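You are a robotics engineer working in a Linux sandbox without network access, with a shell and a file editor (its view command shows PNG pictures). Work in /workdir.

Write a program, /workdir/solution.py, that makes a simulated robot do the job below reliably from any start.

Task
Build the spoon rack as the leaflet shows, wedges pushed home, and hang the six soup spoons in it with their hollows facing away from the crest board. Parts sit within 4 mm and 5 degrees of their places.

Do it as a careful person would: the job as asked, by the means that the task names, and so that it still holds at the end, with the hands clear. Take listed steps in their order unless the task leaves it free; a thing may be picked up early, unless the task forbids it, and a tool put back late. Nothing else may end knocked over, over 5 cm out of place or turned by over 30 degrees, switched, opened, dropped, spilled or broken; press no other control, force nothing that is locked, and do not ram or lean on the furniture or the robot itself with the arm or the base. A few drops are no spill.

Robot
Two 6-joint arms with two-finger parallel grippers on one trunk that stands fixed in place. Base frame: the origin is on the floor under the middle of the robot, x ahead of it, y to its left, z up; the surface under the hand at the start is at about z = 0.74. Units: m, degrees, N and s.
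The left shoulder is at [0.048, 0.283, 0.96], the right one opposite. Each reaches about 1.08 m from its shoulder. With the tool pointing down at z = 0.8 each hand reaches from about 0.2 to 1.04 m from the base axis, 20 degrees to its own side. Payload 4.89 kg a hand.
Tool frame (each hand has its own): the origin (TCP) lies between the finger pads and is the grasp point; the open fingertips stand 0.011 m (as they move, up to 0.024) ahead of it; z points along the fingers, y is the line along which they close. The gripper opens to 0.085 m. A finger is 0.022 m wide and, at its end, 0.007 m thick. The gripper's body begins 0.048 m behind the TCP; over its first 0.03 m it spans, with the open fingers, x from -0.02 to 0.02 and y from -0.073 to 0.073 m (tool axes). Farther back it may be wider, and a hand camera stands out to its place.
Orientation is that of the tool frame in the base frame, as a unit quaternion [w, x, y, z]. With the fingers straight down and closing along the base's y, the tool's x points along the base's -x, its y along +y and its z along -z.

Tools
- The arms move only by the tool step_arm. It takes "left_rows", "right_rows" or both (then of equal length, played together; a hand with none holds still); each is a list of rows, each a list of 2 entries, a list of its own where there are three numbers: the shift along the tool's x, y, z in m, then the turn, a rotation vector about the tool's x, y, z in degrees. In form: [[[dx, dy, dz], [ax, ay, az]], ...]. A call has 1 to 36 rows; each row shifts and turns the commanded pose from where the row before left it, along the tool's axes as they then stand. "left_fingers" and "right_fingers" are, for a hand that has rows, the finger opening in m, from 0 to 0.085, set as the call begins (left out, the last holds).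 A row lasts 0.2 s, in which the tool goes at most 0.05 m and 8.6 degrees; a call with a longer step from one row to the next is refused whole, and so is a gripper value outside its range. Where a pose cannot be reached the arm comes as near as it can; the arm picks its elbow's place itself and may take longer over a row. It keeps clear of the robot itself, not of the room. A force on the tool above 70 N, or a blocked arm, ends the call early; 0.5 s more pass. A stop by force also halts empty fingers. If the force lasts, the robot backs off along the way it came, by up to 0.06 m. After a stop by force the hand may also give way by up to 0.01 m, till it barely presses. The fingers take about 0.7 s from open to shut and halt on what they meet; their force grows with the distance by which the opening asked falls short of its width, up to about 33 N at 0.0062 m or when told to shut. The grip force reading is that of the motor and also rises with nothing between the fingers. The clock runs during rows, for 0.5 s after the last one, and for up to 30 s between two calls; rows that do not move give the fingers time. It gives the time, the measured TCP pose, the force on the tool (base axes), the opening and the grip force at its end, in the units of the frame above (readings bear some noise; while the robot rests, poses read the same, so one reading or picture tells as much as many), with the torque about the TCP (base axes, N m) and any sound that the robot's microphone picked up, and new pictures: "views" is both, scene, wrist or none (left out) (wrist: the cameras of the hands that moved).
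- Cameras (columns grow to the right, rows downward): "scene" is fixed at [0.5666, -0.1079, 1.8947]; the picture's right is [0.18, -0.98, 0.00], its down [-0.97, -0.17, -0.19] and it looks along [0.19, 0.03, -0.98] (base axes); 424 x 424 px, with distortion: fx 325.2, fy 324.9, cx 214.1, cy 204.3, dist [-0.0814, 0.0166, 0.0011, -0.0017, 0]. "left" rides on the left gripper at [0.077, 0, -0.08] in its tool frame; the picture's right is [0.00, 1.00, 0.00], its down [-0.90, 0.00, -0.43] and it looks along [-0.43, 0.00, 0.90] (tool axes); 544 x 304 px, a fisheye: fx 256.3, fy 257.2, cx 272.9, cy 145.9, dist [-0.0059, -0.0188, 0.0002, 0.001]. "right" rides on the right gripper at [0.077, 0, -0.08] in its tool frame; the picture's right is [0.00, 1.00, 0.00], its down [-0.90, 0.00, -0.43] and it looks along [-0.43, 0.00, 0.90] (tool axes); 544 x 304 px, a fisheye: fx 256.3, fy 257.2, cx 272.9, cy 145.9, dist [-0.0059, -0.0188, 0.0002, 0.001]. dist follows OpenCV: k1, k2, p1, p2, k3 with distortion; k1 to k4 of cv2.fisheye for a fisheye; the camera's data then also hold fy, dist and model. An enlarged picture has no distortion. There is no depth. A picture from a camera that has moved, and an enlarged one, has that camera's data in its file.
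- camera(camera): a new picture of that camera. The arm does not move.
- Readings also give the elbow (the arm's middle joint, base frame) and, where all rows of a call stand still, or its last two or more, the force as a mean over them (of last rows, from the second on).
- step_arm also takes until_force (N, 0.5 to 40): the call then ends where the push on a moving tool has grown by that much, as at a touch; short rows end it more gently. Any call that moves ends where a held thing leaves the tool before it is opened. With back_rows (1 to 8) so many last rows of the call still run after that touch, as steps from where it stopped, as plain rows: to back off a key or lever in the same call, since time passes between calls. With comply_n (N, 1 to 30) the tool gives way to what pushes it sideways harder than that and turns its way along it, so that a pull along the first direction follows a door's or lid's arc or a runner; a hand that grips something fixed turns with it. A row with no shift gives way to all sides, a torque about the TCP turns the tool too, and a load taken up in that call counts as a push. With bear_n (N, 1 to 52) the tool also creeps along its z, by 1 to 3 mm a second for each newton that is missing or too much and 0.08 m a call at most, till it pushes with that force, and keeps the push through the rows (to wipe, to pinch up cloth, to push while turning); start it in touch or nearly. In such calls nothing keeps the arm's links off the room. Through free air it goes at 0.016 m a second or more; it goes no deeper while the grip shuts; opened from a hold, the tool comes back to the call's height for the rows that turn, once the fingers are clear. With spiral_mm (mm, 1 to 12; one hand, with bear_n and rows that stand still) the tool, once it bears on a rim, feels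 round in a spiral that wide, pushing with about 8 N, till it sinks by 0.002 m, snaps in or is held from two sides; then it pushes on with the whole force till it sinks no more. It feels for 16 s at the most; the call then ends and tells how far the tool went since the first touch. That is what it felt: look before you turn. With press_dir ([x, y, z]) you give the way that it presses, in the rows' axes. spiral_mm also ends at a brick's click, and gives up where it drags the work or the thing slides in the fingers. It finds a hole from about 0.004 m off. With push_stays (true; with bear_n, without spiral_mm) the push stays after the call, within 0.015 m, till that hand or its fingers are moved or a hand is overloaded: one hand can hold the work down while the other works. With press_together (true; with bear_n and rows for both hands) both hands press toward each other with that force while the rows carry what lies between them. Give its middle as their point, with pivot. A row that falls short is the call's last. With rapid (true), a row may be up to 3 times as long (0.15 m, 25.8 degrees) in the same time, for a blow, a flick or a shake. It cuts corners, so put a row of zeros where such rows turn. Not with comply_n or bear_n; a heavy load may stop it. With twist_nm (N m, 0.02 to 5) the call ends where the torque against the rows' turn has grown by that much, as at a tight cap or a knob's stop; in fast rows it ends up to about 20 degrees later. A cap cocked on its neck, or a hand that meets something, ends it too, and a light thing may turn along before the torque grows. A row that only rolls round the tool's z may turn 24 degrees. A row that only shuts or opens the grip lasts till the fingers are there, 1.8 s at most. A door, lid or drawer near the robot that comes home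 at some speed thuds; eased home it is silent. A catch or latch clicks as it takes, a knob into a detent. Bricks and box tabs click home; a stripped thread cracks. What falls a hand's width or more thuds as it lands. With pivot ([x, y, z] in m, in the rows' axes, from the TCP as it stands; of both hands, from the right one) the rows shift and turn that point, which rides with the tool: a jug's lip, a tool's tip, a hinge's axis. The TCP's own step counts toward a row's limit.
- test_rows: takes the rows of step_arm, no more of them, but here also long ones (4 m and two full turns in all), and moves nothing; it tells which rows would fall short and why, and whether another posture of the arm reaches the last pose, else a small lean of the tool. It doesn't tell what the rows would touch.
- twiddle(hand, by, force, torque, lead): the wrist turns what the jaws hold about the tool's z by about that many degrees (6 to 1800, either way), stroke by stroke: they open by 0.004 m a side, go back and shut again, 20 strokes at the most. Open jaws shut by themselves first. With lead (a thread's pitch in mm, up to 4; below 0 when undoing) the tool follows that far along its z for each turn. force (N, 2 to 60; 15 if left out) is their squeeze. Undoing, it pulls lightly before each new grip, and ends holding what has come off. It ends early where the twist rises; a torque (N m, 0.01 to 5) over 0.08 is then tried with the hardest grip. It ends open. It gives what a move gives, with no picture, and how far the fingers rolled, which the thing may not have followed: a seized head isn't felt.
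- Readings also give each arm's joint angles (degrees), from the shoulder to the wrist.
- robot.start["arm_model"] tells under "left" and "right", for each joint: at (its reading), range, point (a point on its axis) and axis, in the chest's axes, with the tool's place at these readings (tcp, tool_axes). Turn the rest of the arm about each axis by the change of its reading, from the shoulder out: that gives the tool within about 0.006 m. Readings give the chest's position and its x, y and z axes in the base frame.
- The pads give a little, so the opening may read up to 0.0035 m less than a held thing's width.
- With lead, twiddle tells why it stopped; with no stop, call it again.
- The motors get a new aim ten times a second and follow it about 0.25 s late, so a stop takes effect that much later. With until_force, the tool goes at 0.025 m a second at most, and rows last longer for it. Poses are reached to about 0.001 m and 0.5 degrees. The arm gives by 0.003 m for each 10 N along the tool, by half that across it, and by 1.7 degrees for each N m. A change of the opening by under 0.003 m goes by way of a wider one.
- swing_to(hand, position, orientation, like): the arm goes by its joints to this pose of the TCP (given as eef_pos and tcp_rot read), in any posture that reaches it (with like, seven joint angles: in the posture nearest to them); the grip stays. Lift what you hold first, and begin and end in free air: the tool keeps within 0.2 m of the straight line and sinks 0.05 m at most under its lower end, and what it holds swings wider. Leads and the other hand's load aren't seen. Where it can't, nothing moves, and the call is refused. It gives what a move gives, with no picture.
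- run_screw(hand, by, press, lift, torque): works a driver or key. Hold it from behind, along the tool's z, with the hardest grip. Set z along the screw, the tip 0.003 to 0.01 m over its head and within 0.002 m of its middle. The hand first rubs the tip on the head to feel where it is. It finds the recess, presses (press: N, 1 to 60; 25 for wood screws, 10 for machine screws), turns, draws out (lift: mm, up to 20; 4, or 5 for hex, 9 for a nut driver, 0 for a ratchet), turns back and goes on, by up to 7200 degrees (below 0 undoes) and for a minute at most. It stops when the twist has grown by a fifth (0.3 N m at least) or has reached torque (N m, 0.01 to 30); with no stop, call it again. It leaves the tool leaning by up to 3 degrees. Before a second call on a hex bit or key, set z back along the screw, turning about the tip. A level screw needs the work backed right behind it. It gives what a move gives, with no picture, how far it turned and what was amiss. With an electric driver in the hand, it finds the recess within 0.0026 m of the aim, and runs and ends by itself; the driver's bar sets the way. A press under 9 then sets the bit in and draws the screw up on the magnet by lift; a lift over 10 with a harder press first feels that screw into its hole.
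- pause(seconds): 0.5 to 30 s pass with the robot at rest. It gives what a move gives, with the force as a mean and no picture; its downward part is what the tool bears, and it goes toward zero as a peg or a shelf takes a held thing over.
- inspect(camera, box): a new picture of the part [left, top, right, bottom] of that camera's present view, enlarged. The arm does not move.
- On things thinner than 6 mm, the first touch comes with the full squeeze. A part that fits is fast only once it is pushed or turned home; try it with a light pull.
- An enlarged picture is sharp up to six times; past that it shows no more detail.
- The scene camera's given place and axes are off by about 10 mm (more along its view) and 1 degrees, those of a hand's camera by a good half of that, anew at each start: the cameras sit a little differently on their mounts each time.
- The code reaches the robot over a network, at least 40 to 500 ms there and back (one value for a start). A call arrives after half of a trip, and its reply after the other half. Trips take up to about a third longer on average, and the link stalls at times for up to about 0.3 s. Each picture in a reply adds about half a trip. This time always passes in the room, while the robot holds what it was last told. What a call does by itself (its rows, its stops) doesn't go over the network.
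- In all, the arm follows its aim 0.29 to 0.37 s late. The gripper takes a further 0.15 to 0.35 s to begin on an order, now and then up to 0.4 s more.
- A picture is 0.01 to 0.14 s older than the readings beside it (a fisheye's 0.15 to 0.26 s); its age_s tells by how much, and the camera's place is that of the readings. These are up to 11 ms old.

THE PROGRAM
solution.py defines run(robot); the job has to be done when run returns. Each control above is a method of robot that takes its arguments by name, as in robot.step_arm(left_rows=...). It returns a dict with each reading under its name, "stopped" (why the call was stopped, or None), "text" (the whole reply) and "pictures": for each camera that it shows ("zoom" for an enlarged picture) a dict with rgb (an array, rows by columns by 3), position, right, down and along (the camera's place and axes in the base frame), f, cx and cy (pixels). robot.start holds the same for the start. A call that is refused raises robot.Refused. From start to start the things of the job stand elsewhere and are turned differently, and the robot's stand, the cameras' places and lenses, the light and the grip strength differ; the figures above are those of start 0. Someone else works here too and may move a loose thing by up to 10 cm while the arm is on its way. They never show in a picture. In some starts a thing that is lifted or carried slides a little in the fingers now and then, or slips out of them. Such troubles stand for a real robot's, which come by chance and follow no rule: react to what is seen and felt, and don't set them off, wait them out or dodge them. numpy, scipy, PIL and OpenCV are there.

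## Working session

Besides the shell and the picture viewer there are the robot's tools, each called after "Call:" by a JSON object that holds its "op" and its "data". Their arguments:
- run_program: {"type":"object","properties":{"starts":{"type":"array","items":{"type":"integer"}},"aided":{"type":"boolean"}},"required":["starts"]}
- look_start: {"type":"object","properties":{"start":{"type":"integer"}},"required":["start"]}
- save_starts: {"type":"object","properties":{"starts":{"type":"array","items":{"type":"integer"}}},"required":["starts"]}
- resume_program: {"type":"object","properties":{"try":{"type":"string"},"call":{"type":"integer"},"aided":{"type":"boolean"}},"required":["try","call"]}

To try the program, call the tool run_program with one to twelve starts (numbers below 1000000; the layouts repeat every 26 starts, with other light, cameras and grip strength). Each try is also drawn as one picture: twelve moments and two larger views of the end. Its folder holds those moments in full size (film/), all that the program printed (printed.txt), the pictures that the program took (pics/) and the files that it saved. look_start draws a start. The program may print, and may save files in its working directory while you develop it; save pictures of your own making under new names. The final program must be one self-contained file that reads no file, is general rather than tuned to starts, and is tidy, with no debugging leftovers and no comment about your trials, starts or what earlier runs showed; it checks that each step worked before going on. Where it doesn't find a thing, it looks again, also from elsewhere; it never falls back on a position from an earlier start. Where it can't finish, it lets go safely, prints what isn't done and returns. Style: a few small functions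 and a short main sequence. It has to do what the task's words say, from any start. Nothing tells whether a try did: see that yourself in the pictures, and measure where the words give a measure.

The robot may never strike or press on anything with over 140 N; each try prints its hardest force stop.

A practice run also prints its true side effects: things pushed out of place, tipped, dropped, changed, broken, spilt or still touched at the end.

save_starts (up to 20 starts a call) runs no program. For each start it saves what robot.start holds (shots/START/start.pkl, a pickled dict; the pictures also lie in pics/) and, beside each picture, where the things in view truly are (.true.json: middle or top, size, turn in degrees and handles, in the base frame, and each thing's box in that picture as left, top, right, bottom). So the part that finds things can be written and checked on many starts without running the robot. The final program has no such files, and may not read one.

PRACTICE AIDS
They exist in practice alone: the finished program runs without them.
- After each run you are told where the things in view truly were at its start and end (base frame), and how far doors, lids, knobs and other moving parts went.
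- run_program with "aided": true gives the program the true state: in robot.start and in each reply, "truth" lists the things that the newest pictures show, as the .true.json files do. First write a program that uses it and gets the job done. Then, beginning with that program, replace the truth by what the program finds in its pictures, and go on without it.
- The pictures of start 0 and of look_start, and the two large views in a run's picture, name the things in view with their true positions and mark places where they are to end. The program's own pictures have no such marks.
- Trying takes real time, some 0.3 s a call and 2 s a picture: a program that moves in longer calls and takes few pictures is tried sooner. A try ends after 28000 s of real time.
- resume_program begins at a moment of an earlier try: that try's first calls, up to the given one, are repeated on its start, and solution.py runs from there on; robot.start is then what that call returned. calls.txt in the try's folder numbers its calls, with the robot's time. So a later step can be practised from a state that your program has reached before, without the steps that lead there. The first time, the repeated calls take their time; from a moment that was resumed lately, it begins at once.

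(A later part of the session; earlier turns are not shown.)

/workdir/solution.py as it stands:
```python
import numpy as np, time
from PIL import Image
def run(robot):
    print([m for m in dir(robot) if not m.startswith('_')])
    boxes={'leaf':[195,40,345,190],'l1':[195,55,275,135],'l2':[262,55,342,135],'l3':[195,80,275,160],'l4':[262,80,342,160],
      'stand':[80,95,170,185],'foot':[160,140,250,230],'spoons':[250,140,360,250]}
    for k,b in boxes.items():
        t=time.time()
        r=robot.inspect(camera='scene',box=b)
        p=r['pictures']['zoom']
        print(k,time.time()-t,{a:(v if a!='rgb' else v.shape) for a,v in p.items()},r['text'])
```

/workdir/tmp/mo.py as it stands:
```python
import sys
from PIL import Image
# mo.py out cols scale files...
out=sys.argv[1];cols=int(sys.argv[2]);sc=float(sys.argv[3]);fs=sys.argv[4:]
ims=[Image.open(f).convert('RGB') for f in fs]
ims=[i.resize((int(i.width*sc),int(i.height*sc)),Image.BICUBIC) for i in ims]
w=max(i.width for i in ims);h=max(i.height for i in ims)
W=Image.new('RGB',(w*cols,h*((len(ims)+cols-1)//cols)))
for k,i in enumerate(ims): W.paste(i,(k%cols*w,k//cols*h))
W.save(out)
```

View /workdir/tmp/a.png

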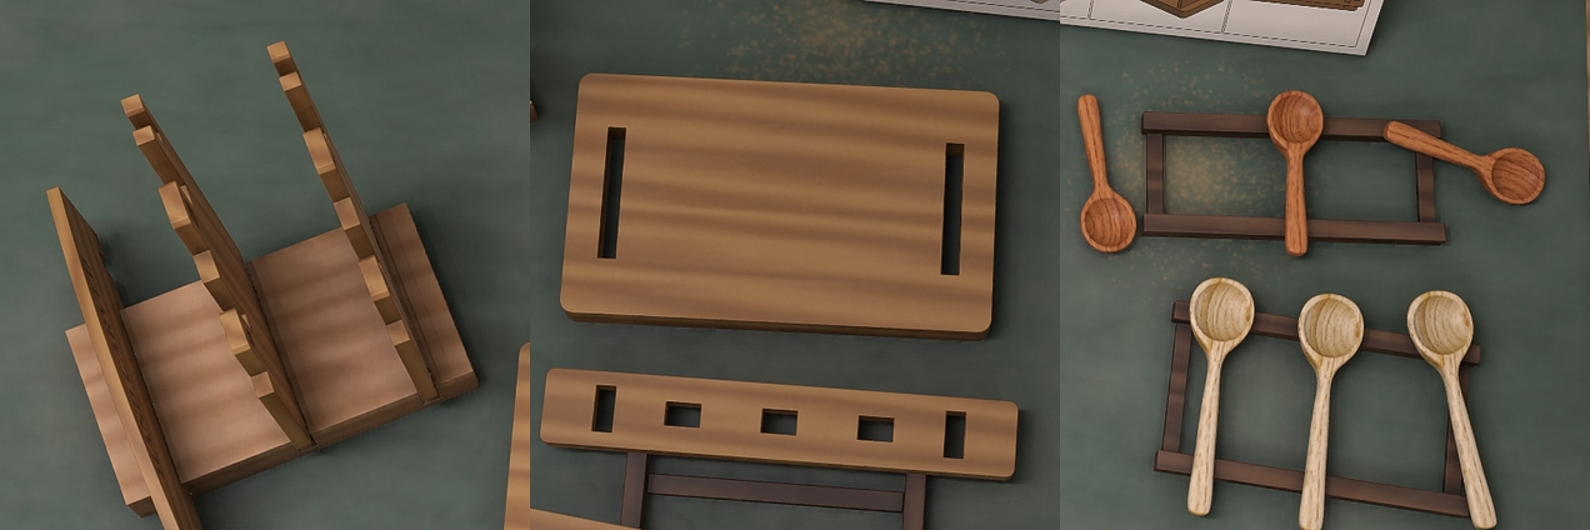

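```bash
cd /workdir; mkdir -p src dev
cat > dev/base0.py <<'E'
import numpy as np, time, pickle
from scipy.spatial.transform import Rotation as Rot
def rv(v): return Rot.from_rotvec(np.radians(v)).as_matrix()
def pose(r,h):
    q=r[h+'_tcp_rot']; return Rot.from_quat([q[1],q[2],q[3],q[0]]).as_matrix(), np.array(r[h+'_eef_pos'])
DOWN=np.diag([-1.,1,-1])
def orient(yaw=0,tilt=0,head=0):
    # tool turned by yaw about vertical, then leaned by tilt toward heading
    h=np.radians(head)
    return rv(np.array([np.sin(h),-np.cos(h),0])*tilt)@rv([0,0,yaw])@DOWN
class Bot:
    def __init__(s,robot):
        s.r=robot; s.last=robot.start; s.log=[]
    def go(s,h,p,R=None,step=0.04,rot=7.5,**kw):
        R0,p0=pose(s.last,h); R=R0 if R is None else R; p=np.array(p,float)
        w=Rot.from_matrix(R0.T@R).as_rotvec(degrees=True)
        n=max(1,int(np.ceil(max(np.linalg.norm(p-p0)/step,np.linalg.norm(w)/rot))))
        rows=[[list((R0@rv(w*i/n)).T@(p-p0)/n),list(w/n)] for i in range(n)]
        for i in range(0,n,36):
            t=time.time()
            s.last=s.r.step_arm(**{h+'_rows':rows[i:i+36]},**kw)
        R1,p1=pose(s.last,h)
        print(h,'go',n,'dt %.1f'%(time.time()-t),'t',s.last['time_s'],'err',np.round((p1-p)*1000,1),np.round(Rot.from_matrix(R1@R.T).as_rotvec(degrees=True),2),s.last['stopped'],s.last[h+'_joint angles'],s.last[h+'_force'],s.last[h+'_grip_width'])
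        return s.last
    def shot(s,h,box=None,tag=''):
        r=s.r.camera(camera=h) if box is None else s.r.inspect(camera=h,box=box)
        p=dict(r['pictures'][h if box is None else 'zoom']); p['hand']=h; p['tag']=tag; p['box']=box
        if h!='scene': p['tool']=pose(s.last,h)
        s.log.append(p); return p
    def save(s): pickle.dump(s.log,open('log.pkl','wb'))
E
cat dev/base0.py > solution.py; cat >> solution.py <<'E'
def run(robot):
    b=Bot(robot)
    # right camera over foot, several turns
    for p,R in [([0.76,-0.10,0.93],orient(0)),([0.80,-0.12,0.93],orient(60)),([0.80,-0.05,0.95],orient(-50,15,20)),([0.84,-0.06,0.93],orient(-130,20,20)),([0.66,-0.03,0.9],orient(0))]:
        b.go('right',p,R); t=time.time(); b.shot('right'); print('cam',time.time()-t); t=time.time()
        b.shot('right',[136,40,408,192]); print('zoom',time.time()-t)
    print(b.last['text'])
    b.go('right',[0.6,-0.35,1.0],orient(0))
    for p,R in [([0.6,0.2,0.85],orient(0)),([0.66,0.25,0.80],orient(0)),([0.66,0.25,0.82],orient(90))]:
        b.go('left',p,R); b.shot('left'); b.shot('left',[204,80,340,156])
    b.save()
E
```

```text
(no output)
```

Call:
{"op": "run_program", "data": {"starts": [4]}}

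```text
start 4: the program ran to its end; ended at 33 s after 25 calls; force stops 0; side effects: none; picture: runs/005_start4/film.png
truly, at the start (base frame, m): rack foot middle [0.837, -0.022, 0.751], turned -92.0 degrees; rack side middle [0.798, 0.181, 0.852], turned -95.0 degrees; rack side middle [0.805, 0.261, 0.852], turned -95.0 degrees; rack shelf middle [0.625, -0.018, 0.76], turned -89.0 degrees; wedge middle [0.685, 0.162, 0.746], turned -169.0 degrees; wedge middle [0.66, 0.403, 0.746], turned -166.0 degrees; rack shelf middle [0.7, -0.016, 0.76], turned -89.0 degrees; wedge middle [0.661, 0.25, 0.746], turned 20.0 degrees; wedge middle [0.913, 0.452, 0.746], turned 40.0 degrees; crest board middle [0.81, 0.341, 0.791], turned -5.0 degrees; short cherry soup spoon middle [0.89, -0.296, 0.76], turned 0.0 degrees; short cherry soup spoon middle [0.936, -0.5, 0.756], turned -80.0 degrees; short cherry soup spoon middle [0.848, -0.471, 0.76], turned -67.0 degrees; long ash soup spoon middle [0.702, -0.253, 0.76], turned -8.0 degrees; long ash soup spoon middle [0.713, -0.337, 0.76], turned 0.0 degrees; long ash soup spoon middle [0.728, -0.473, 0.75], turned 120.0 degrees
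truly, at the end (base frame, m): rack foot middle [0.837, -0.022, 0.751], turned -92.0 degrees; rack side middle [0.798, 0.181, 0.852], turned -95.0 degrees; rack side middle [0.805, 0.261, 0.852], turned -95.0 degrees; rack shelf middle [0.625, -0.018, 0.76], turned -89.0 degrees; wedge middle [0.685, 0.162, 0.746], turned -169.0 degrees; wedge middle [0.66, 0.403, 0.746], turned -166.0 degrees; rack shelf middle [0.7, -0.016, 0.76], turned -89.0 degrees; wedge middle [0.661, 0.25, 0.746], turned 20.0 degrees; wedge middle [0.913, 0.452, 0.746], turned 40.0 degrees; crest board middle [0.81, 0.341, 0.791], turned -5.0 degrees; short cherry soup spoon middle [0.89, -0.296, 0.76], turned 0.0 degrees; short cherry soup spoon middle [0.936, -0.5, 0.756], turned -80.0 degrees; short cherry soup spoon middle [0.848, -0.471, 0.76], turned -67.0 degrees; long ash soup spoon middle [0.702, -0.253, 0.76], turned -8.0 degrees; long ash soup spoon middle [0.713, -0.337, 0.76], turned 0.0 degrees; long ash soup spoon middle [0.728, -0.473, 0.75], turned 120.0 degrees
right go 9 dt 2.2 t 2.8 err [-0.9 -0.9 -0.2] [-0.11  0.11  0.  ] None [14.5, 41.3, 0.0, 64.7, 105.8, 90.0, 14.6] [1.1, 1.0, -0.2] 0.0854
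cam 2.0163955688476562
zoom 1.8836355209350586
right go 9 dt 2.5 t 6.2 err [ 1.9  0.7 -1.1] [ 0.06 -0.1   0.1 ] None [12.4, 46.0, 0.0, 56.4, 102.5, 89.9, -47.7] [-0.8, 0.0, -0.5] 0.0854
cam 2.354754686355591
zoom 1.8657808303833008
right go 15 dt 3.4 t 10.8 err [-0.3  0.4  0.1] [0.23 0.06 0.05] None [17.0, 41.7, 0.0, 66.0, 122.7, 89.0, 67.1] [0.0, -1.1, -0.1] 0.0854
cam 1.835949420928955
zoom 1.8280317783355713
right go 11 dt 2.4 t 14.7 err [0.2 0.2 0.8] [-0.02 -0.02 -0.41] None [15.4, 45.5, 0.0, 64.5, 129.9, 88.7, 146.1] [0.4, 0.6, -0.5] 0.0854
cam 1.7991409301757812
zoom 1.872406005859375
right go 18 dt 3.5 t 19.9 err [ 0.7 -1.1  1.1] [ 0.11 -0.23  0.23] None [22.1, 35.4, 0.0, 79.4, 115.0, 89.9, 21.9] [-0.1, 0.0, 0.4] 0.0854
cam 2.178372383117676
zoom 1.7050938606262207
time_s: 19.9
left_eef_pos: [0.5501, 0.1074, 0.9973]
left_tcp_rot: [0.0, 0.0, 1.0, 0.0]
left_force: [0.6, 0.2, -0.2]
left_ft_torque: [0.02, 0.03, -0.01]
left_grip_width: 0.0855
left_grip_force: 0.1
left_joint angles: [19.2, 13.3, 0.0, 96.8, 110.0, 90.0, 19.2]
left_elbow: [0.1507, 0.3802, 1.3741]
right_eef_pos: [0.6607, -0.0311, 0.9011]
right_tcp_rot: [0.002, -0.002, 1.0, 0.001]
right_force: [-0.1, 0.0, 0.4]
right_ft_torque: [-0.02, -0.02, 0.01]
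right_grip_width: 0.0854
right_grip_force: 0.0
right_joint angles: [22.1, 35.4, 0.0, 79.4, 115.0, 89.9, 21.9]
right_elbow: [0.2854, -0.3238, 1.3067]
right joints allow a turn about the tool's z of: [150.0, -190.0]
chest position: [0.0001, -0.0, 0.9599]
chest axes: [[1.0, 0.0, 0.0], [0.0, 1.0, 0.0], [0.0, 0.0, 1.0]]
right go 9 dt 2.3 t 23.4 err [-0.8  2.4  0.3] [0.   0.   0.23] None [-6.6, 8.2, 0.0, 102.4, 110.6, 90.0, -6.8] [0.3, -0.1, 0.1] 0.0854
left go 5 dt 1.7 t 25.3 err [ 0.  -1.9  1.6] [-0.11  0.11 -0.11] None [9.0, 23.7, 0.0, 106.9, 130.6, 89.9, 9.0] [-0.5, -0.1, -0.5] 0.0855
left go 3 dt 1.5 t 27.5 err [-1.7  3.3  0.2] [-0.11  0.11 -0.11] None [3.1, 32.5, 0.0, 102.2, 134.6, 89.9, 3.0] [0.1, -0.7, -0.8] 0.0855
left go 13 dt 3.4 t 31.7 err [ 2.9 -0.7 -1.2] [ 0.16 -0.    0.49] None [3.5, 31.3, 0.0, 100.7, 132.0, 90.1, 94.0] [-1.4, -0.3, 0.5] 0.0855
```

```bash
cd /workdir; ls runs/005_start4 runs/005_start4/pics | head -50 | tr '\n' ' '; P=runs/005_start4/pics; python3 tmp/mo.py tmp/a.png 3 1 $P/001_right.png $P/003_right.png $P/007_right.png $P/002_zoom.png $P/009_right.png $P/010_zoom.png $P/011_left.png $P/013_left.png $P/015_left.png $P/012_zoom.png $P/014_zoom.png $P/016_zoom.png
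```

```text
runs/005_start4: calls.txt film film.png log.pkl pics printed.txt solution.py  runs/005_start4/pics: 000_left.json 000_left.png 000_right.json 000_right.png 000_scene.json 000_scene.png 002_right.json 002_right.png 003_zoom.json 003_zoom.png 006_right.json 006_right.png 007_zoom.json 007_zoom.png 009_right.json 009_right.png 010_zoom.json 010_zoom.png 013_right.json 013_right.png 014_zoom.json 014_zoom.png 017_right.json 017_right.png 018_zoom.json 018_zoom.png 022_left.json 022_left.png 023_zoom.json 023_zoom.png 025_left.json 025_left.png 026_zoom.json 026_zoom.png 029_left.json 029_left.png 030_zoom.json 030_zoom.png Traceback (most recent call last):
  File "/workdir/tmp/mo.py", line 5, in <module>
    ims=[Image.open(f).convert('RGB') for f in fs]
         ~~~~~~~~~~^^^
    fp = builtins.open(filename, "rb")
FileNotFoundError: [Errno 2] No such file or directory: 'runs/005_start4/pics/001_right.png'
```

View /workdir/tmp/a.png

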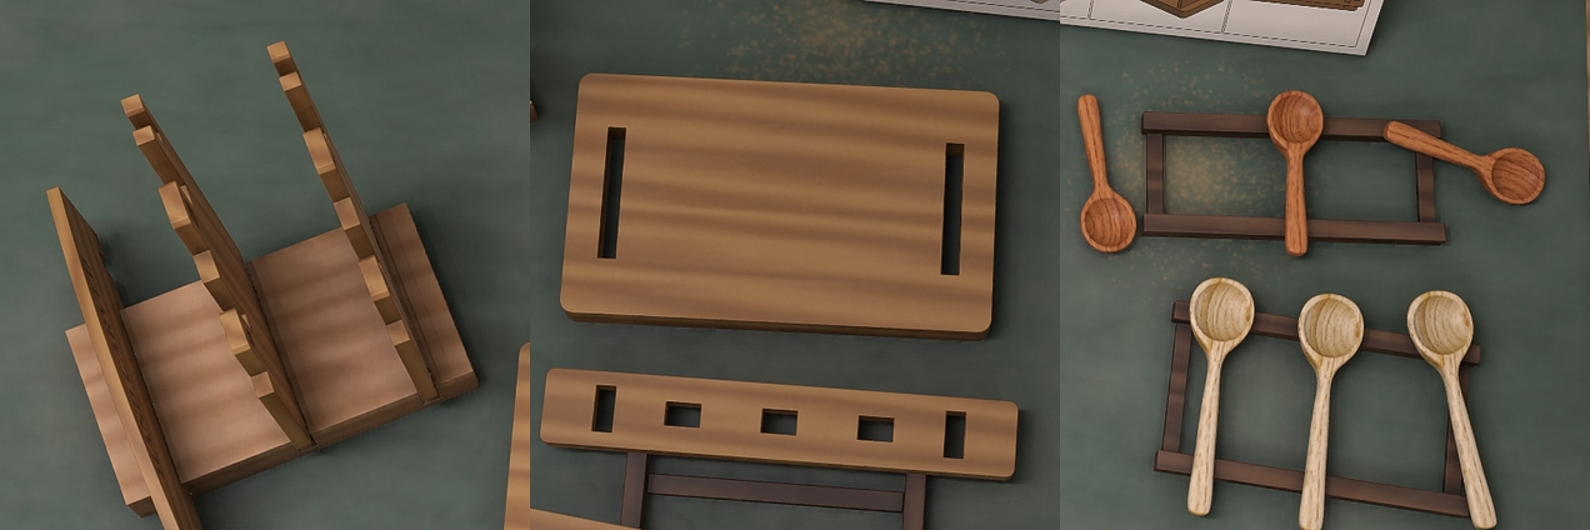

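```bash
cd /workdir; P=runs/005_start4/pics; python3 tmp/mo.py tmp/a.png 3 1 $P/002_right.png $P/006_right.png $P/013_right.png $P/003_zoom.png $P/017_right.png $P/018_zoom.png $P/022_left.png $P/025_left.png $P/029_left.png $P/023_zoom.png $P/026_zoom.png $P/030_zoom.png; cat runs/005_start4/calls.txt | head -12
```

```text
1 2.8 s step_arm
2 3.0 s camera
3 3.4 s inspect
4 6.2 s step_arm
5 6.5 s camera
6 6.8 s inspect
7 10.8 s step_arm
8 11.1 s camera
9 11.4 s inspect
10 14.7 s step_arm
11 14.9 s camera
12 15.3 s inspect
```

View /workdir/tmp/a.png

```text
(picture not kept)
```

```bash
cd /workdir; python3 - <<'E'
import pickle,numpy as np
np.set_printoptions(precision=4,suppress=True,linewidth=150)
L=pickle.load(open('runs/005_start4/log.pkl','rb'))
for p in L:
    R,t=p['tool']; C=np.array([p['right'],p['down'],p['along']]).T
    print(p['hand'],p['box'],p['f'],p.get('fy'),p['cx'],p['cy'],p.get('dist'),R.T@(p['position']-t),(R.T@C).T.ravel())
E
```

```text
right None 256.3 257.2 272.9 145.9 [-0.0059 -0.0188  0.0002  0.001 ] [ 0.0771 -0.0004 -0.0789] [-0.0006  1.     -0.0018 -0.9014 -0.0014 -0.4328 -0.4328  0.0013  0.9014]
right [136, 40, 408, 192] 429.1 None 274.1 334.2 None [ 0.0771 -0.0006 -0.079 ] [-0.0007  1.     -0.002  -0.9012 -0.0016 -0.4332 -0.4332  0.0015  0.9012]
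right None 256.3 257.2 272.9 145.9 [-0.0059 -0.0188  0.0002  0.001 ] [ 0.0771  0.0003 -0.0795] [-0.0012  1.      0.0012 -0.902  -0.0005 -0.4315 -0.4315 -0.0016  0.9021]
right [136, 40, 408, 192] 429.1 None 274.1 334.2 None [ 0.0771  0.0004 -0.0794] [-0.0017  0.9999  0.0013 -0.9021 -0.0009 -0.4315 -0.4315 -0.0019  0.9021]
right None 256.3 257.2 272.9 145.9 [-0.0059 -0.0188  0.0002  0.001 ] [ 0.0769 -0.0006 -0.0791] [ 0.0009  1.     -0.0014 -0.9024  0.0002 -0.4309 -0.4308  0.0016  0.9024]
right [136, 40, 408, 192] 429.1 None 274.1 334.2 None [ 0.0769 -0.0005 -0.0792] [ 0.0016  1.     -0.0015 -0.9025  0.0007 -0.4307 -0.4307  0.0021  0.9025]
right None 256.3 257.2 272.9 145.9 [-0.0059 -0.0188  0.0002  0.001 ] [ 0.0764 -0.0003 -0.079 ] [ 0.0011  0.9999 -0.0019 -0.9028  0.0001 -0.4301 -0.4301  0.0022  0.9028]
right [136, 40, 408, 192] 429.1 None 274.1 334.2 None [ 0.0764 -0.0005 -0.079 ] [ 0.0019  0.9999 -0.0019 -0.9029  0.0008 -0.43   -0.4299  0.0025  0.9029]
right None 256.3 257.2 272.9 145.9 [-0.0059 -0.0188  0.0002  0.001 ] [ 0.0766 -0.     -0.0787] [-0.0004  1.     -0.0006 -0.9024 -0.0006 -0.4307 -0.4307  0.0004  0.9024]
right [136, 40, 408, 192] 429.1 None 274.1 334.2 None [ 0.0766 -0.     -0.0787] [-0.001   1.     -0.0006 -0.9026 -0.0011 -0.4305 -0.4305  0.0002  0.9025]
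left None 256.3 257.2 272.9 145.9 [-0.0059 -0.0188  0.0002  0.001 ] [ 0.0782 -0.0001 -0.08  ] [ 0.0011  1.     -0.0022 -0.9013  0.0001 -0.4332 -0.4332  0.0024  0.9013]
left [204, 80, 340, 156] 977.3 None 275.7 383.6 None [ 0.0783 -0.0001 -0.08  ] [ 0.0012  1.     -0.0025 -0.9012  0.     -0.4333 -0.4333  0.0028  0.9012]
left None 256.3 257.2 272.9 145.9 [-0.0059 -0.0188  0.0002  0.001 ] [ 0.0779  0.0002 -0.0798] [ 0.0015  1.     -0.0015 -0.9015  0.0006 -0.4328 -0.4328  0.0021  0.9015]
left [204, 80, 340, 156] 977.3 None 275.7 383.6 None [ 0.078  -0.     -0.0798] [ 0.0015  1.     -0.0018 -0.9013  0.0005 -0.4332 -0.4332  0.0024  0.9013]
left None 256.3 257.2 272.9 145.9 [-0.0059 -0.0188  0.0002  0.001 ] [ 0.0767  0.0011 -0.0798] [-0.0008  1.      0.0009 -0.903  -0.0004 -0.4294 -0.4295 -0.0012  0.903 ]
left [204, 80, 340, 156] 977.3 None 275.7 383.6 None [ 0.0767  0.0011 -0.0798] [-0.0015  1.      0.0011 -0.903  -0.001  -0.4294 -0.4294 -0.0017  0.9031]
```

```bash
cd /workdir; cat dev/base0.py > solution.py; cat >> solution.py <<'E'
def run(robot):
    np.set_printoptions(precision=2,suppress=True,linewidth=170)
    h='right'
    Rc,pc=pose(robot.start,h); Rc=DOWN.copy()
    def go(p,R,**kw):
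        nonlocal Rc,pc
        p=np.array(p,float)
        w=Rot.from_matrix(Rc.T@R).as_rotvec(degrees=True)
        n=max(1,int(np.ceil(max(np.linalg.norm(p-pc)/0.04,np.linalg.norm(w)/7.5))))
        rows=[[list((Rc@rv(w*i/n)).T@(p-pc)/n),list(w/n)] for i in range(n)]
        t=time.time(); r=robot.step_arm(right_rows=rows,**kw); Rc,pc=R,p
        show('go%d %.1fs'%(n,time.time()-t),r); return r
    def show(tag,r):
        R1,p1=pose(r,h)
        print(tag,r['time_s'],(p1-pc)*1000,Rot.from_matrix(R1@Rc.T).as_rotvec(degrees=True),r[h+'_force'],r[h+'_grip_width'],r['stopped'])
    for p,R in [([0.7,-0.1,0.93],orient(0)),([0.75,-0.2,0.95],orient(60,20,20)),([0.65,-0.1,0.9],orient(-40))]:
        go(p,R)
        for k in range(3): show('  pause',robot.pause(seconds=0.5))
    r=robot.camera(camera='right'); print(r.keys(), r['text'])
    c=r['pictures']['right']; R1,p1=pose(robot.pause(seconds=0.5),h); print(R1.T@(c['position']-p1)*1000)
    for k in range(4): go(pc+[0.0003,0,0],Rc); show('  pause',robot.pause(seconds=0.5))
    for k in range(4): go(pc-[0.0003,0,0],Rc); show('  pause',robot.pause(seconds=0.5))
    go([0.66,-0.42,0.95],orient(0),right_fingers=0.0)
    T=[t for t in robot.start['truth'] if t['name']=='rack foot'][0]
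    go([T['centre'][0],T['centre'][1]-0.05,0.9],orient(0))
    go([T['centre'][0],T['centre'][1]-0.05,0.80],orient(0))
    r=go([T['centre'][0],T['centre'][1]-0.05,0.77],orient(0),until_force=5)
    print(r['text'])
    show('  pause',robot.pause(seconds=0.5))
    go(pc+[0,0,0.02],Rc); show('  pause',robot.pause(seconds=0.5))
    r=robot.test_rows(right_rows=[[[-0.3,0,0],[0,0,0]]]); print(r)
E
```

```text
(no output)
```

Call:
{"op": "run_program", "data": {"starts": [4,3], "aided": true}}

```text
start 4: the program ran to its end; ended at 53 s after 38 calls; force stops 0; side effects: none; picture: runs/006_start4/film.png
truly, at the start (base frame, m): rack foot middle [0.837, -0.022, 0.751], turned -92.0 degrees; rack side middle [0.798, 0.181, 0.852], turned -95.0 degrees; rack side middle [0.805, 0.261, 0.852], turned -95.0 degrees; rack shelf middle [0.625, -0.018, 0.76], turned -89.0 degrees; wedge middle [0.685, 0.162, 0.746], turned -169.0 degrees; wedge middle [0.66, 0.403, 0.746], turned -166.0 degrees; rack shelf middle [0.7, -0.016, 0.76], turned -89.0 degrees; wedge middle [0.661, 0.25, 0.746], turned 20.0 degrees; wedge middle [0.913, 0.452, 0.746], turned 40.0 degrees; crest board middle [0.81, 0.341, 0.791], turned -5.0 degrees; short cherry soup spoon middle [0.89, -0.296, 0.76], turned 0.0 degrees; short cherry soup spoon middle [0.936, -0.5, 0.756], turned -80.0 degrees; short cherry soup spoon middle [0.848, -0.471, 0.76], turned -67.0 degrees; long ash soup spoon middle [0.702, -0.253, 0.76], turned -8.0 degrees; long ash soup spoon middle [0.713, -0.337, 0.76], turned 0.0 degrees; long ash soup spoon middle [0.728, -0.473, 0.75], turned 120.0 degrees
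truly, at the end (base frame, m): rack foot middle [0.837, -0.022, 0.751], turned -92.0 degrees; rack side middle [0.798, 0.181, 0.852], turned -95.0 degrees; rack side middle [0.805, 0.261, 0.852], turned -95.0 degrees; rack shelf middle [0.625, -0.018, 0.76], turned -89.0 degrees; wedge middle [0.685, 0.162, 0.746], turned -169.0 degrees; wedge middle [0.66, 0.403, 0.746], turned -166.0 degrees; rack shelf middle [0.7, -0.016, 0.76], turned -89.0 degrees; wedge middle [0.661, 0.25, 0.746], turned 20.0 degrees; wedge middle [0.913, 0.452, 0.746], turned 40.0 degrees; crest board middle [0.81, 0.341, 0.791], turned -5.0 degrees; short cherry soup spoon middle [0.89, -0.296, 0.76], turned 0.0 degrees; short cherry soup spoon middle [0.936, -0.5, 0.756], turned -80.0 degrees; short cherry soup spoon middle [0.848, -0.471, 0.76], turned -67.0 degrees; long ash soup spoon middle [0.702, -0.253, 0.76], turned -8.0 degrees; long ash soup spoon middle [0.713, -0.337, 0.76], turned 0.0 degrees; long ash soup spoon middle [0.728, -0.473, 0.75], turned 120.0 degrees
d would fall short': 'row 1 (row 1: joint 3 at its end (1 is at the shoulder); short by 0.222 m and 0.0 degrees; no clear posture reaches the last pose from here)', 'truth': [{'name': 'rack foot', 'centre': [0.837, -0.022, 0.751], 'size': [0.25, 0.148, 0.022], 'yaw': -92.0, 'tilt': 0, 'foot_top_z': [0.74, 0.762]}, {'name': 'rack side', 'centre': [0.798, 0.181, 0.852], 'size': [0.01, 0.136, 0.21], 'yaw': -95.0, 'tilt': 0, 'foot_top_z': [0.747, 0.957]}, {'name': 'rack side', 'centre': [0.805, 0.261, 0.852], 'size': [0.01, 0.136, 0.21], 'yaw': -95.0, 'tilt': 0, 'foot_top_z': [0.747, 0.957]}, {'name': 'rack shelf', 'centre': [0.625, -0.018, 0.76], 'size': [0.27, 0.044, 0.012], 'yaw': -89.0, 'tilt': 0, 'foot_top_z': [0.754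, 0.766]}, {'name': 'wedge', 'centre': [0.685, 0.162, 0.746], 'size': [0.048, 0.014, 0.012], 'yaw': -169.0, 'tilt': 0, 'foot_top_z': [0.74, 0.752]}, {'name': 'wedge', 'centre': [0.66, 0.403, 0.746], 'size': [0.048, 0.014, 0.012], 'yaw': -166.0, 'tilt': 0, 'foot_top_z': [0.74, 0.752]}, {'name': 'rack shelf', 'centre': [0.7, -0.016, 0.76], 'size': [0.27, 0.044, 0.012], 'yaw': -89.0, 'tilt': 0, 'foot_top_z': [0.754, 0.766]}, {'name': 'wedge', 'centre': [0.661, 0.25, 0.746], 'size': [0.048, 0.014, 0.012], 'yaw': 20.0, 'tilt': 0, 'foot_top_z': [0.74, 0.752]}, {'name': 'wedge', 'centre': [0.913, 0.452, 0.746], 'size': [0.048, 0.014, 0.012], 'yaw': 40.0, 'tilt': 0, 'foot_top_z': [0.74, 0.752]}, {'name': 'crest board', 'centre': [0.81, 0.341, 0.791], 'size': [0.25, 0.008, 0.088], 'yaw': -5.0, 'tilt': 0, 'foot_top_z': [0.747, 0.835]}, {'name': 'short cherry soup spoon', 'centre': [0.89, -0.296, 0.76], 'size': [0.124, 0.041, 0.012], 'yaw': 0.0, 'tilt': 0, 'foot_top_z': [0.754, 0.766]}, {'name': 'short cherry soup spoon', 'centre': [0.936, -0.5, 0.756], 'size': [0.124, 0.041, 0.012], 'yaw': -80.0, 'tilt': 13, 'foot_top_z': [0.736, 0.777]}, {'name': 'short cherry soup spoon', 'centre': [0.848, -0.471, 0.76], 'size': [0.124, 0.041, 0.012], 'yaw': -67.0, 'tilt': 0, 'foot_top_z': [0.754, 0.766]}, {'name': 'long ash soup spoon', 'centre': [0.702, -0.253, 0.76], 'size': [0.171, 0.046, 0.012], 'yaw': -8.0, 'tilt': 0, 'foot_top_z': [0.754, 0.766]}, {'name': 'long ash soup spoon', 'centre': [0.713, -0.337, 0.76], 'size': [0.171, 0.046, 0.012], 'yaw': 0.0, 'tilt': 0, 'foot_top_z': [0.754, 0.766]}, {'name': 'long ash soup spoon', 'centre': [0.728, -0.473, 0.75], 'size': [0.171, 0.046, 0.012], 'yaw': 120.0, 'tilt': 6, 'foot_top_z': [0.738, 0.763]}], 'pictures': {}}

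start 3: the program ran to its end; ended at 54 s after 38 calls; force stops 0; side effects: none; picture: runs/006_start3/film.png
truly, at the start (base frame, m): rack foot middle [0.844, -0.026, 0.751], turned -89.0 degrees; rack side middle [0.813, 0.168, 0.852], turned -105.0 degrees; rack side middle [0.833, 0.246, 0.852], turned -105.0 degrees; rack shelf middle [0.627, -0.044, 0.76], turned 97.0 degrees; wedge middle [0.709, 0.423, 0.746], turned 4.0 degrees; wedge middle [1.065, 0.081, 0.746], turned 69.0 degrees; rack shelf middle [0.714, -0.051, 0.76], turned -94.0 degrees; wedge middle [0.618, 0.263, 0.746], turned -69.0 degrees; wedge middle [0.715, 0.156, 0.746], turned -82.0 degrees; crest board middle [0.851, 0.324, 0.791], turned -15.0 degrees; short cherry soup spoon middle [0.902, -0.198, 0.746], turned 9.0 degrees; short cherry soup spoon middle [0.959, -0.311, 0.746], turned -81.0 degrees; short cherry soup spoon middle [0.729, -0.325, 0.755], turned -9.0 degrees; long ash soup spoon middle [0.676, -0.232, 0.759], turned 0.0 degrees; long ash soup spoon middle [0.818, -0.506, 0.746], turned -164.0 degrees; long ash soup spoon middle [0.708, -0.418, 0.76], turned 0.0 degrees
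truly, at the end (base frame, m): rack foot middle [0.844, -0.026, 0.751], turned -89.0 degrees; rack side middle [0.813, 0.168, 0.852], turned -105.0 degrees; rack side middle [0.833, 0.246, 0.852], turned -105.0 degrees; rack shelf middle [0.627, -0.044, 0.76], turned 97.0 degrees; wedge middle [0.709, 0.423, 0.746], turned 4.0 degrees; wedge middle [1.065, 0.081, 0.746], turned 69.0 degrees; rack shelf middle [0.714, -0.051, 0.76], turned -94.0 degrees; wedge middle [0.618, 0.263, 0.746], turned -69.0 degrees; wedge middle [0.715, 0.156, 0.746], turned -82.0 degrees; crest board middle [0.851, 0.324, 0.791], turned -15.0 degrees; short cherry soup spoon middle [0.902, -0.198, 0.746], turned 9.0 degrees; short cherry soup spoon middle [0.959, -0.311, 0.746], turned -81.0 degrees; short cherry soup spoon middle [0.729, -0.325, 0.755], turned -9.0 degrees; long ash soup spoon middle [0.676, -0.232, 0.759], turned 0.0 degrees; long ash soup spoon middle [0.818, -0.506, 0.746], turned -164.0 degrees; long ash soup spoon middle [0.708, -0.418, 0.76], turned 0.0 degrees
ld fall short': 'row 1 (row 1: joint 3 at its end (1 is at the shoulder); short by 0.227 m and 0.0 degrees; no clear posture reaches the last pose from here)', 'truth': [{'name': 'rack foot', 'centre': [0.844, -0.026, 0.751], 'size': [0.25, 0.148, 0.022], 'yaw': -89.0, 'tilt': 0, 'foot_top_z': [0.74, 0.762]}, {'name': 'rack side', 'centre': [0.813, 0.168, 0.852], 'size': [0.01, 0.136, 0.21], 'yaw': -105.0, 'tilt': 0, 'foot_top_z': [0.747, 0.957]}, {'name': 'rack side', 'centre': [0.833, 0.246, 0.852], 'size': [0.01, 0.136, 0.21], 'yaw': -105.0, 'tilt': 0, 'foot_top_z': [0.747, 0.957]}, {'name': 'rack shelf', 'centre': [0.627, -0.044, 0.76], 'size': [0.27, 0.044, 0.012], 'yaw': 97.0, 'tilt': 0, 'foot_top_z':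 [0.754, 0.766]}, {'name': 'wedge', 'centre': [0.709, 0.423, 0.746], 'size': [0.048, 0.014, 0.012], 'yaw': 4.0, 'tilt': 0, 'foot_top_z': [0.74, 0.752]}, {'name': 'wedge', 'centre': [1.065, 0.081, 0.746], 'size': [0.048, 0.014, 0.012], 'yaw': 69.0, 'tilt': 0, 'foot_top_z': [0.74, 0.752]}, {'name': 'rack shelf', 'centre': [0.714, -0.051, 0.76], 'size': [0.27, 0.044, 0.012], 'yaw': -94.0, 'tilt': 0, 'foot_top_z': [0.754, 0.766]}, {'name': 'wedge', 'centre': [0.618, 0.263, 0.746], 'size': [0.048, 0.014, 0.012], 'yaw': -69.0, 'tilt': 0, 'foot_top_z': [0.74, 0.752]}, {'name': 'wedge', 'centre': [0.715, 0.156, 0.746], 'size': [0.048, 0.014, 0.012], 'yaw': -82.0, 'tilt': 0, 'foot_top_z': [0.74, 0.752]}, {'name': 'crest board', 'centre': [0.851, 0.324, 0.791], 'size': [0.25, 0.008, 0.088], 'yaw': -15.0, 'tilt': 0, 'foot_top_z': [0.747, 0.835]}, {'name': 'short cherry soup spoon', 'centre': [0.902, -0.198, 0.746], 'size': [0.124, 0.041, 0.012], 'yaw': 9.0, 'tilt': 0, 'foot_top_z': [0.74, 0.752]}, {'name': 'short cherry soup spoon', 'centre': [0.959, -0.311, 0.746], 'size': [0.124, 0.041, 0.012], 'yaw': -81.0, 'tilt': 0, 'foot_top_z': [0.74, 0.752]}, {'name': 'short cherry soup spoon', 'centre': [0.729, -0.325, 0.755], 'size': [0.124, 0.041, 0.012], 'yaw': -9.0, 'tilt': 9, 'foot_top_z': [0.74, 0.771]}, {'name': 'long ash soup spoon', 'centre': [0.676, -0.232, 0.759], 'size': [0.171, 0.046, 0.012], 'yaw': 0.0, 'tilt': 5, 'foot_top_z': [0.745, 0.773]}, {'name': 'long ash soup spoon', 'centre': [0.818, -0.506, 0.746], 'size': [0.171, 0.046, 0.012], 'yaw': -164.0, 'tilt': 0, 'foot_top_z': [0.74, 0.752]}, {'name': 'long ash soup spoon', 'centre': [0.708, -0.418, 0.76], 'size': [0.171, 0.046, 0.012], 'yaw': 0.0, 'tilt': 0, 'foot_top_z': [0.754, 0.766]}], 'pictures': {}}
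```

```bash
cd /workdir; ls -l --time-style=full-iso runs/*_start[34]/printed.txt;  cat $(ls -d runs/*_start4 | tail -1)/printed.txt | cut -c1-400
```

```text
-rw-r--r-- 1 agent agent 2234 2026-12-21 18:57:20.540345388 +0000 runs/005_start4/printed.txt
-rw-r--r-- 1 agent agent 6546 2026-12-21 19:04:40.755529742 +0000 runs/006_start3/printed.txt
-rw-r--r-- 1 agent agent 6606 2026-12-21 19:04:40.516527877 +0000 runs/006_start4/printed.txt
go8 1.9s 2.6 [-1.2  0.7 -0.8] [-0.11  0.11  0.  ] [1.1, 1.0, -0.2] 0.0854 None
  pause 3.8 [-1.2  0.5 -0.8] [ 0.    0.   -0.11] [0.1, 0.8, -0.6] 0.0854 None
  pause 5.0 [-1.2  0.5 -0.8] [ 0.    0.   -0.11] [0.8, 0.5, -0.1] 0.0854 None
  pause 6.3 [-1.2  0.5 -0.8] [ 0.    0.   -0.11] [0.3, 0.4, -0.4] 0.0854 None
go9 2.0s 9.0 [ 0.6  0.4 -0.8] [ 0.17  0.24 -0.06] [0.6, 0.4, 0.6] 0.0854 None
  pause 10.2 [ 0.7  0.4 -0.8] [ 0.13  0.34 -0.17] [-0.3, -0.8, -0.7] 0.0854 None
  pause 11.4 [ 0.7  0.4 -0.8] [ 0.13  0.34 -0.17] [0.3, 0.0, 0.0] 0.0854 None
  pause 12.7 [ 0.7  0.4 -0.8] [ 0.13  0.34 -0.17] [-0.5, 0.4, -0.4] 0.0854 None
go14 2.9s 16.4 [ 0.9  1.2 -2.5] [0.15 0.07 0.23] [-0.3, 0.3, 0.4] 0.0854 None
  pause 17.6 [ 1.1  1.  -2.3] [0.15 0.07 0.38] [0.9, 0.0, -0.1] 0.0854 None
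  pause 18.9 [ 1.   1.  -2.3] [0.15 0.07 0.38] [1.2, 0.4, 0.2] 0.0854 None
  pause 20.1 [ 1.   1.  -2.3] [0.15 0.07 0.38] [-0.3, 0.0, -0.4] 0.0854 None
dict_keys(['stopped', 'text', 'taken', 'truth', 'pictures']) taken
[ 76.58  -0.17 -79.5 ]
go1 1.0s 22.8 [ 0.7  1.  -2.3] [0.15 0.07 0.38] [0.2, -0.5, 0.2] 0.0854 None
  pause 24.0 [ 0.7  1.  -2.3] [0.15 0.07 0.38] [-0.5, 0.0, 0.1] 0.0854 None
go1 0.8s 25.1 [ 0.5  0.  -1.1] [0.15 0.07 0.38] [-0.6, -0.1, -0.1] 0.0854 None
  pause 26.3 [ 0.5  0.2 -1.3] [0.15 0.07 0.38] [-0.5, 0.2, 1.2] 0.0854 None
go1 0.7s 27.4 [ 0.2  0.2 -1.3] [0.15 0.07 0.38] [-0.2, -0.2, 0.2] 0.0854 None
  pause 28.7 [ 0.2  0.2 -1.3] [0.15 0.07 0.38] [-0.1, 0.4, -0.3] 0.0854 None
go1 0.7s 29.8 [-0.1  0.2 -1.3] [0.15 0.07 0.38] [0.2, 0.2, -0.2] 0.0854 None
  pause 31.0 [-0.1  0.2 -1.3] [0.15 0.07 0.38] [0.4, 0.1, 0.0] 0.0854 None
go1 1.0s 32.1 [ 0.2  0.4 -0.1] [0.15 0.07 0.38] [0.1, -0.3, -0.4] 0.0854 None
  pause 33.3 [ 0.2  0.4 -0.2] [0.15 0.07 0.38] [-0.3, 0.7, 0.1] 0.0854 None
go1 1.2s 34.4 [ 0.5  0.4 -0.2] [0.15 0.07 0.38] [0.1, -0.4, -0.1] 0.0854 None
  pause 35.7 [ 0.5  0.4 -0.2] [0.15 0.07 0.38] [0.2, 0.2, 0.1] 0.0854 None
go1 0.7s 36.8 [ 0.9  1.3 -0.5] [0.15 0.07 0.38] [0.5, 0.1, -0.9] 0.0854 None
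  pause 38.0 [ 0.9  1.3 -0.4] [0.15 0.07 0.38] [0.7, 0.2, -0.1] 0.0854 None
go1 0.8s 39.1 [ 1.2  1.3 -0.5] [0.15 0.07 0.38] [-0.7, 1.0, 0.1] 0.0854 None
  pause 40.4 [ 1.2  1.3 -0.5] [0.15 0.07 0.38] [0.1, 0.8, 0.5] 0.0854 None
go9 2.4s 43.1 [-0.4  0.5 -1.7] [ 0.23 -0.11  0.  ] [-0.1, -1.0, -0.2] 0.0001 None
go10 2.4s 46.0 [-2.3  0.6  0.6] [-0.11  0.   -0.11] [0.0, 0.1, -0.7] 0.0001 None
go3 1.7s 47.5 [ 0.2 -1.   3.2] [ 0.   -0.11 -0.11] [0.0, -0.8, -0.1] 0.0001 None
go1 1.4s 49.3 [ 0.7 -0.6 15.8] [ 0.   -0.11 -0.11] [-0.6, -0.6, 1.5] 0.0001 stopped in row 1 (right hand): the force on the tool changed by as much as was asked; the commanded pose now lies on the row's line, as far along as the tool got
time_s: 49.3
left_eef_pos: [0.5498, 0.1076, 0.9973]
left_tcp_rot: [0.0, 0.0, 1.0, 0.0]
left_force: [1.2, 0.6, -0.7]
left_ft_torque: [0.0, 0.03, 0.0]
left_grip_width: 0.0855
left_grip_force: 0.0
left_joint angles: [19.2, 13.2, 0.0, 96.8, 110.0, 90.0, 19.1]
left_elbow: [0.1517, 0.3813, 1.3749]
right_eef_pos: [0.8377, -0.0726, 0.7858]
right_tcp_rot: [0.001, 0.001, 1.0, 0.0]
right_force: [-0.6, -0.6, 1.5]
right_ft_torque: [0.02, 0.06, -0.02]
right_grip_width: 0.0001
right_grip_force: 21.3
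right_joint angles: [15.0, 61.4, 0.0, 48.8, 110.3, 90.0, 15.1]
right_elbow: [0.4198, -0.3186, 1.1653]
right joints allow a turn about the tool's z of: [160.0, -190.0]
chest position: [0.0001, -0.0, 0.9599]
chest axes: [[1.0, 0.0, 0.0], [0.0, 1.0, 0.0], [0.0, 0.0, 1.0]]
stopped in row 1 (right hand): the force on the tool changed by as much as was asked; the commanded pose now lies on the row's line, as far along as the tool got
  pause 50.5 [ 0.7 -0.6 15.8] [ 0.   -0.11 -0.11] [-0.7, 0.1, 2.6] 0.0001 None
go1 0.9s 51.6 [ 1.6 -0.7 13.2] [ 0.   -0.11 -0.11] [-0.4, -0.5, -0.1] 0.0001 None
  pause 52.9 [ 1.7 -0.7 13.2] [ 0.   -0.11 -0.11] [0.4, 0.3, -0.7] 0.0001 None
{'stopped': None, 'text': 'right hand would fall short: row 1 (row 1: joint 3 at its end (1 is at the shoulder); short by 0.222 m and 0.0 degrees; no clear posture reaches the last pose from here)', 'right hand would fall short': 'row 1 (row 1: joint 3 at its end (1 is at the shoulder); short by 0.222 m and 0.0 degrees; no clear posture reaches the last pose from here)', 'truth': [{'name': 'rack f
```

```bash
cd /workdir
cat > dev/base0.py <<'E'
import numpy as np, time, pickle
from scipy.spatial.transform import Rotation as Rot
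LOG=open('log.txt','w')
def say(*a): print(*a,file=LOG,flush=True)
np.set_printoptions(precision=2,suppress=True,linewidth=170)
def rv(v): return Rot.from_rotvec(np.radians(v)).as_matrix()
def pose(r,h):
    q=r[h+'_tcp_rot']; return Rot.from_quat([q[1],q[2],q[3],q[0]]).as_matrix(), np.array(r[h+'_eef_pos'])
DOWN=np.diag([-1.,1,-1])
def orient(yaw=0,tilt=0,head=0):
    h=np.radians(head)
    return rv(np.array([np.sin(h),-np.cos(h),0])*tilt)@rv([0,0,yaw])@DOWN
class Bot:
    def __init__(s,robot):
        s.r=robot; s.last=robot.start; s.log=[]; s.cmd={h:pose(s.last,h) for h in('left','right')}
    def go(s,h,p=None,R=None,step=0.04,rot=7.5,grip=None,**kw):
        R0,p0=s.cmd[h]; R=R0 if R is None else R; p=p0 if p is None else np.array(p,float)
        w=Rot.from_matrix(R0.T@R).as_rotvec(degrees=True)
        n=max(1,int(np.ceil(max(np.linalg.norm(p-p0)/step,np.linalg.norm(w)/rot))))
        rows=[[list((R0@rv(w*i/n)).T@(p-p0)/n),list(w/n)] for i in range(n)]
        if grip is not None: kw[h+'_fingers']=grip
        for i in range(0,n,36):
            s.last=s.r.step_arm(**{h+'_rows':rows[i:i+36]},**kw)
        R1,p1=pose(s.last,h)
        s.cmd[h]=(R,p)
        if s.last['stopped']:
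            d=p-p0; k=np.clip((p1-p0)@d/max(d@d,1e-12),0,1); s.cmd[h]=(R0@rv(w*k),p0+k*d)
        say(h,'go',n,'t',s.last['time_s'],'at',p1*1000,'err',np.round((p1-p)*1000,1),np.round(Rot.from_matrix(R1@R.T).as_rotvec(degrees=True),2),(s.last['stopped'] or '')[:150],'F',s.last[h+'_force'],'w',s.last[h+'_grip_width'],s.last[h+'_grip_force'],s.last.get('sound',''))
        return s.last
    def shot(s,h,box=None,tag=''):
        r=s.r.camera(camera=h) if box is None else s.r.inspect(camera=h,box=box)
        p=dict(r['pictures'][h if box is None else 'zoom']); p['hand']=h; p['tag']=tag; p['box']=box; p['truth']=r.get('truth')
        p['tools']={k:pose(s.last,k) for k in('left','right')}; p['width']={k:s.last[k+'_grip_width'] for k in('left','right')}
        if h!='scene': p['tool']=pose(s.last,h)
        s.log.append(p); return p
    def save(s): pickle.dump(s.log,open('log.pkl','wb'))
def things(robot,name): return [t for t in robot.start['truth'] if name in t['name']]
E
cat dev/base0.py > solution.py; cat >> solution.py <<'E'
def run(robot):
    b=Bot(robot)
    Z=[150,24,394,268]; Z2=[190,50,354,214]
    def look(h,p,R,tag,boxes=(Z,)):
        b.go(h,p,R); b.last=robot.pause(seconds=0.5)
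        for x in boxes: b.shot(h,x,tag)
    for p,R in [([0.80,-0.03,0.95],orient(0,15,20)),([0.80,-0.06,0.93],orient(60)),([0.80,-0.05,0.95],orient(-50,15,20)),([0.80,-0.02,0.93],orient(-130,20,20)),([0.68,-0.03,0.93],orient(0))]:
        look('right',p,R,'cal',(None,Z))
    look('right',[0.72,-0.30,0.88],orient(0),'long',(Z,))
    look('right',[0.76,-0.30,0.86],orient(0),'long',(Z,))
    look('right',[0.90,-0.30,0.85],orient(0),'short',(Z,Z2))
    look('right',[0.8,-0.08,0.88],orient(90,50,90),'side',(Z,))
    b.go('left',[0.6,0.2,1.08]); 
    R=orient(-5,20,-5)
    b.go('left',[0.78,0.183,1.02],R,grip=0.05); b.shot('left',None,'pre')
    b.go('left',[0.80,0.181,0.90],R); b.shot('left',None,'pre'); b.shot('right',Z,'side')
    b.go('left',grip=0); b.go('left',[0.80,0.181,0.94],step=0.01)
    b.shot('left',None,'held'); b.shot('right',Z,'held'); b.shot('right',None,'held')
    look('right',[0.8,0.0,0.86],orient(90,55,90),'held',(Z,))
    look('right',[0.8,0.0,0.96],orient(90,55,90),'held',(Z,))
    b.go('left',[0.80,0.181,0.895],step=0.01,until_force=8); b.go('left',grip=0.05); b.go('left',[0.76,0.183,1.05])
    look('right',[0.8,0.02,0.92],orient(90,55,90),'side',(Z,))
    b.go('left',[0.78,0.55,1.05],orient(-90,0,0),grip=0.085)
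    look('left',[0.81,0.55,0.90],orient(-95,30,-95),'crest',(Z,None))
    look('left',[0.72,0.46,0.85],orient(-95,35,-95),'crest',(Z,))
    b.save()
E
```

```text
(no output)
```

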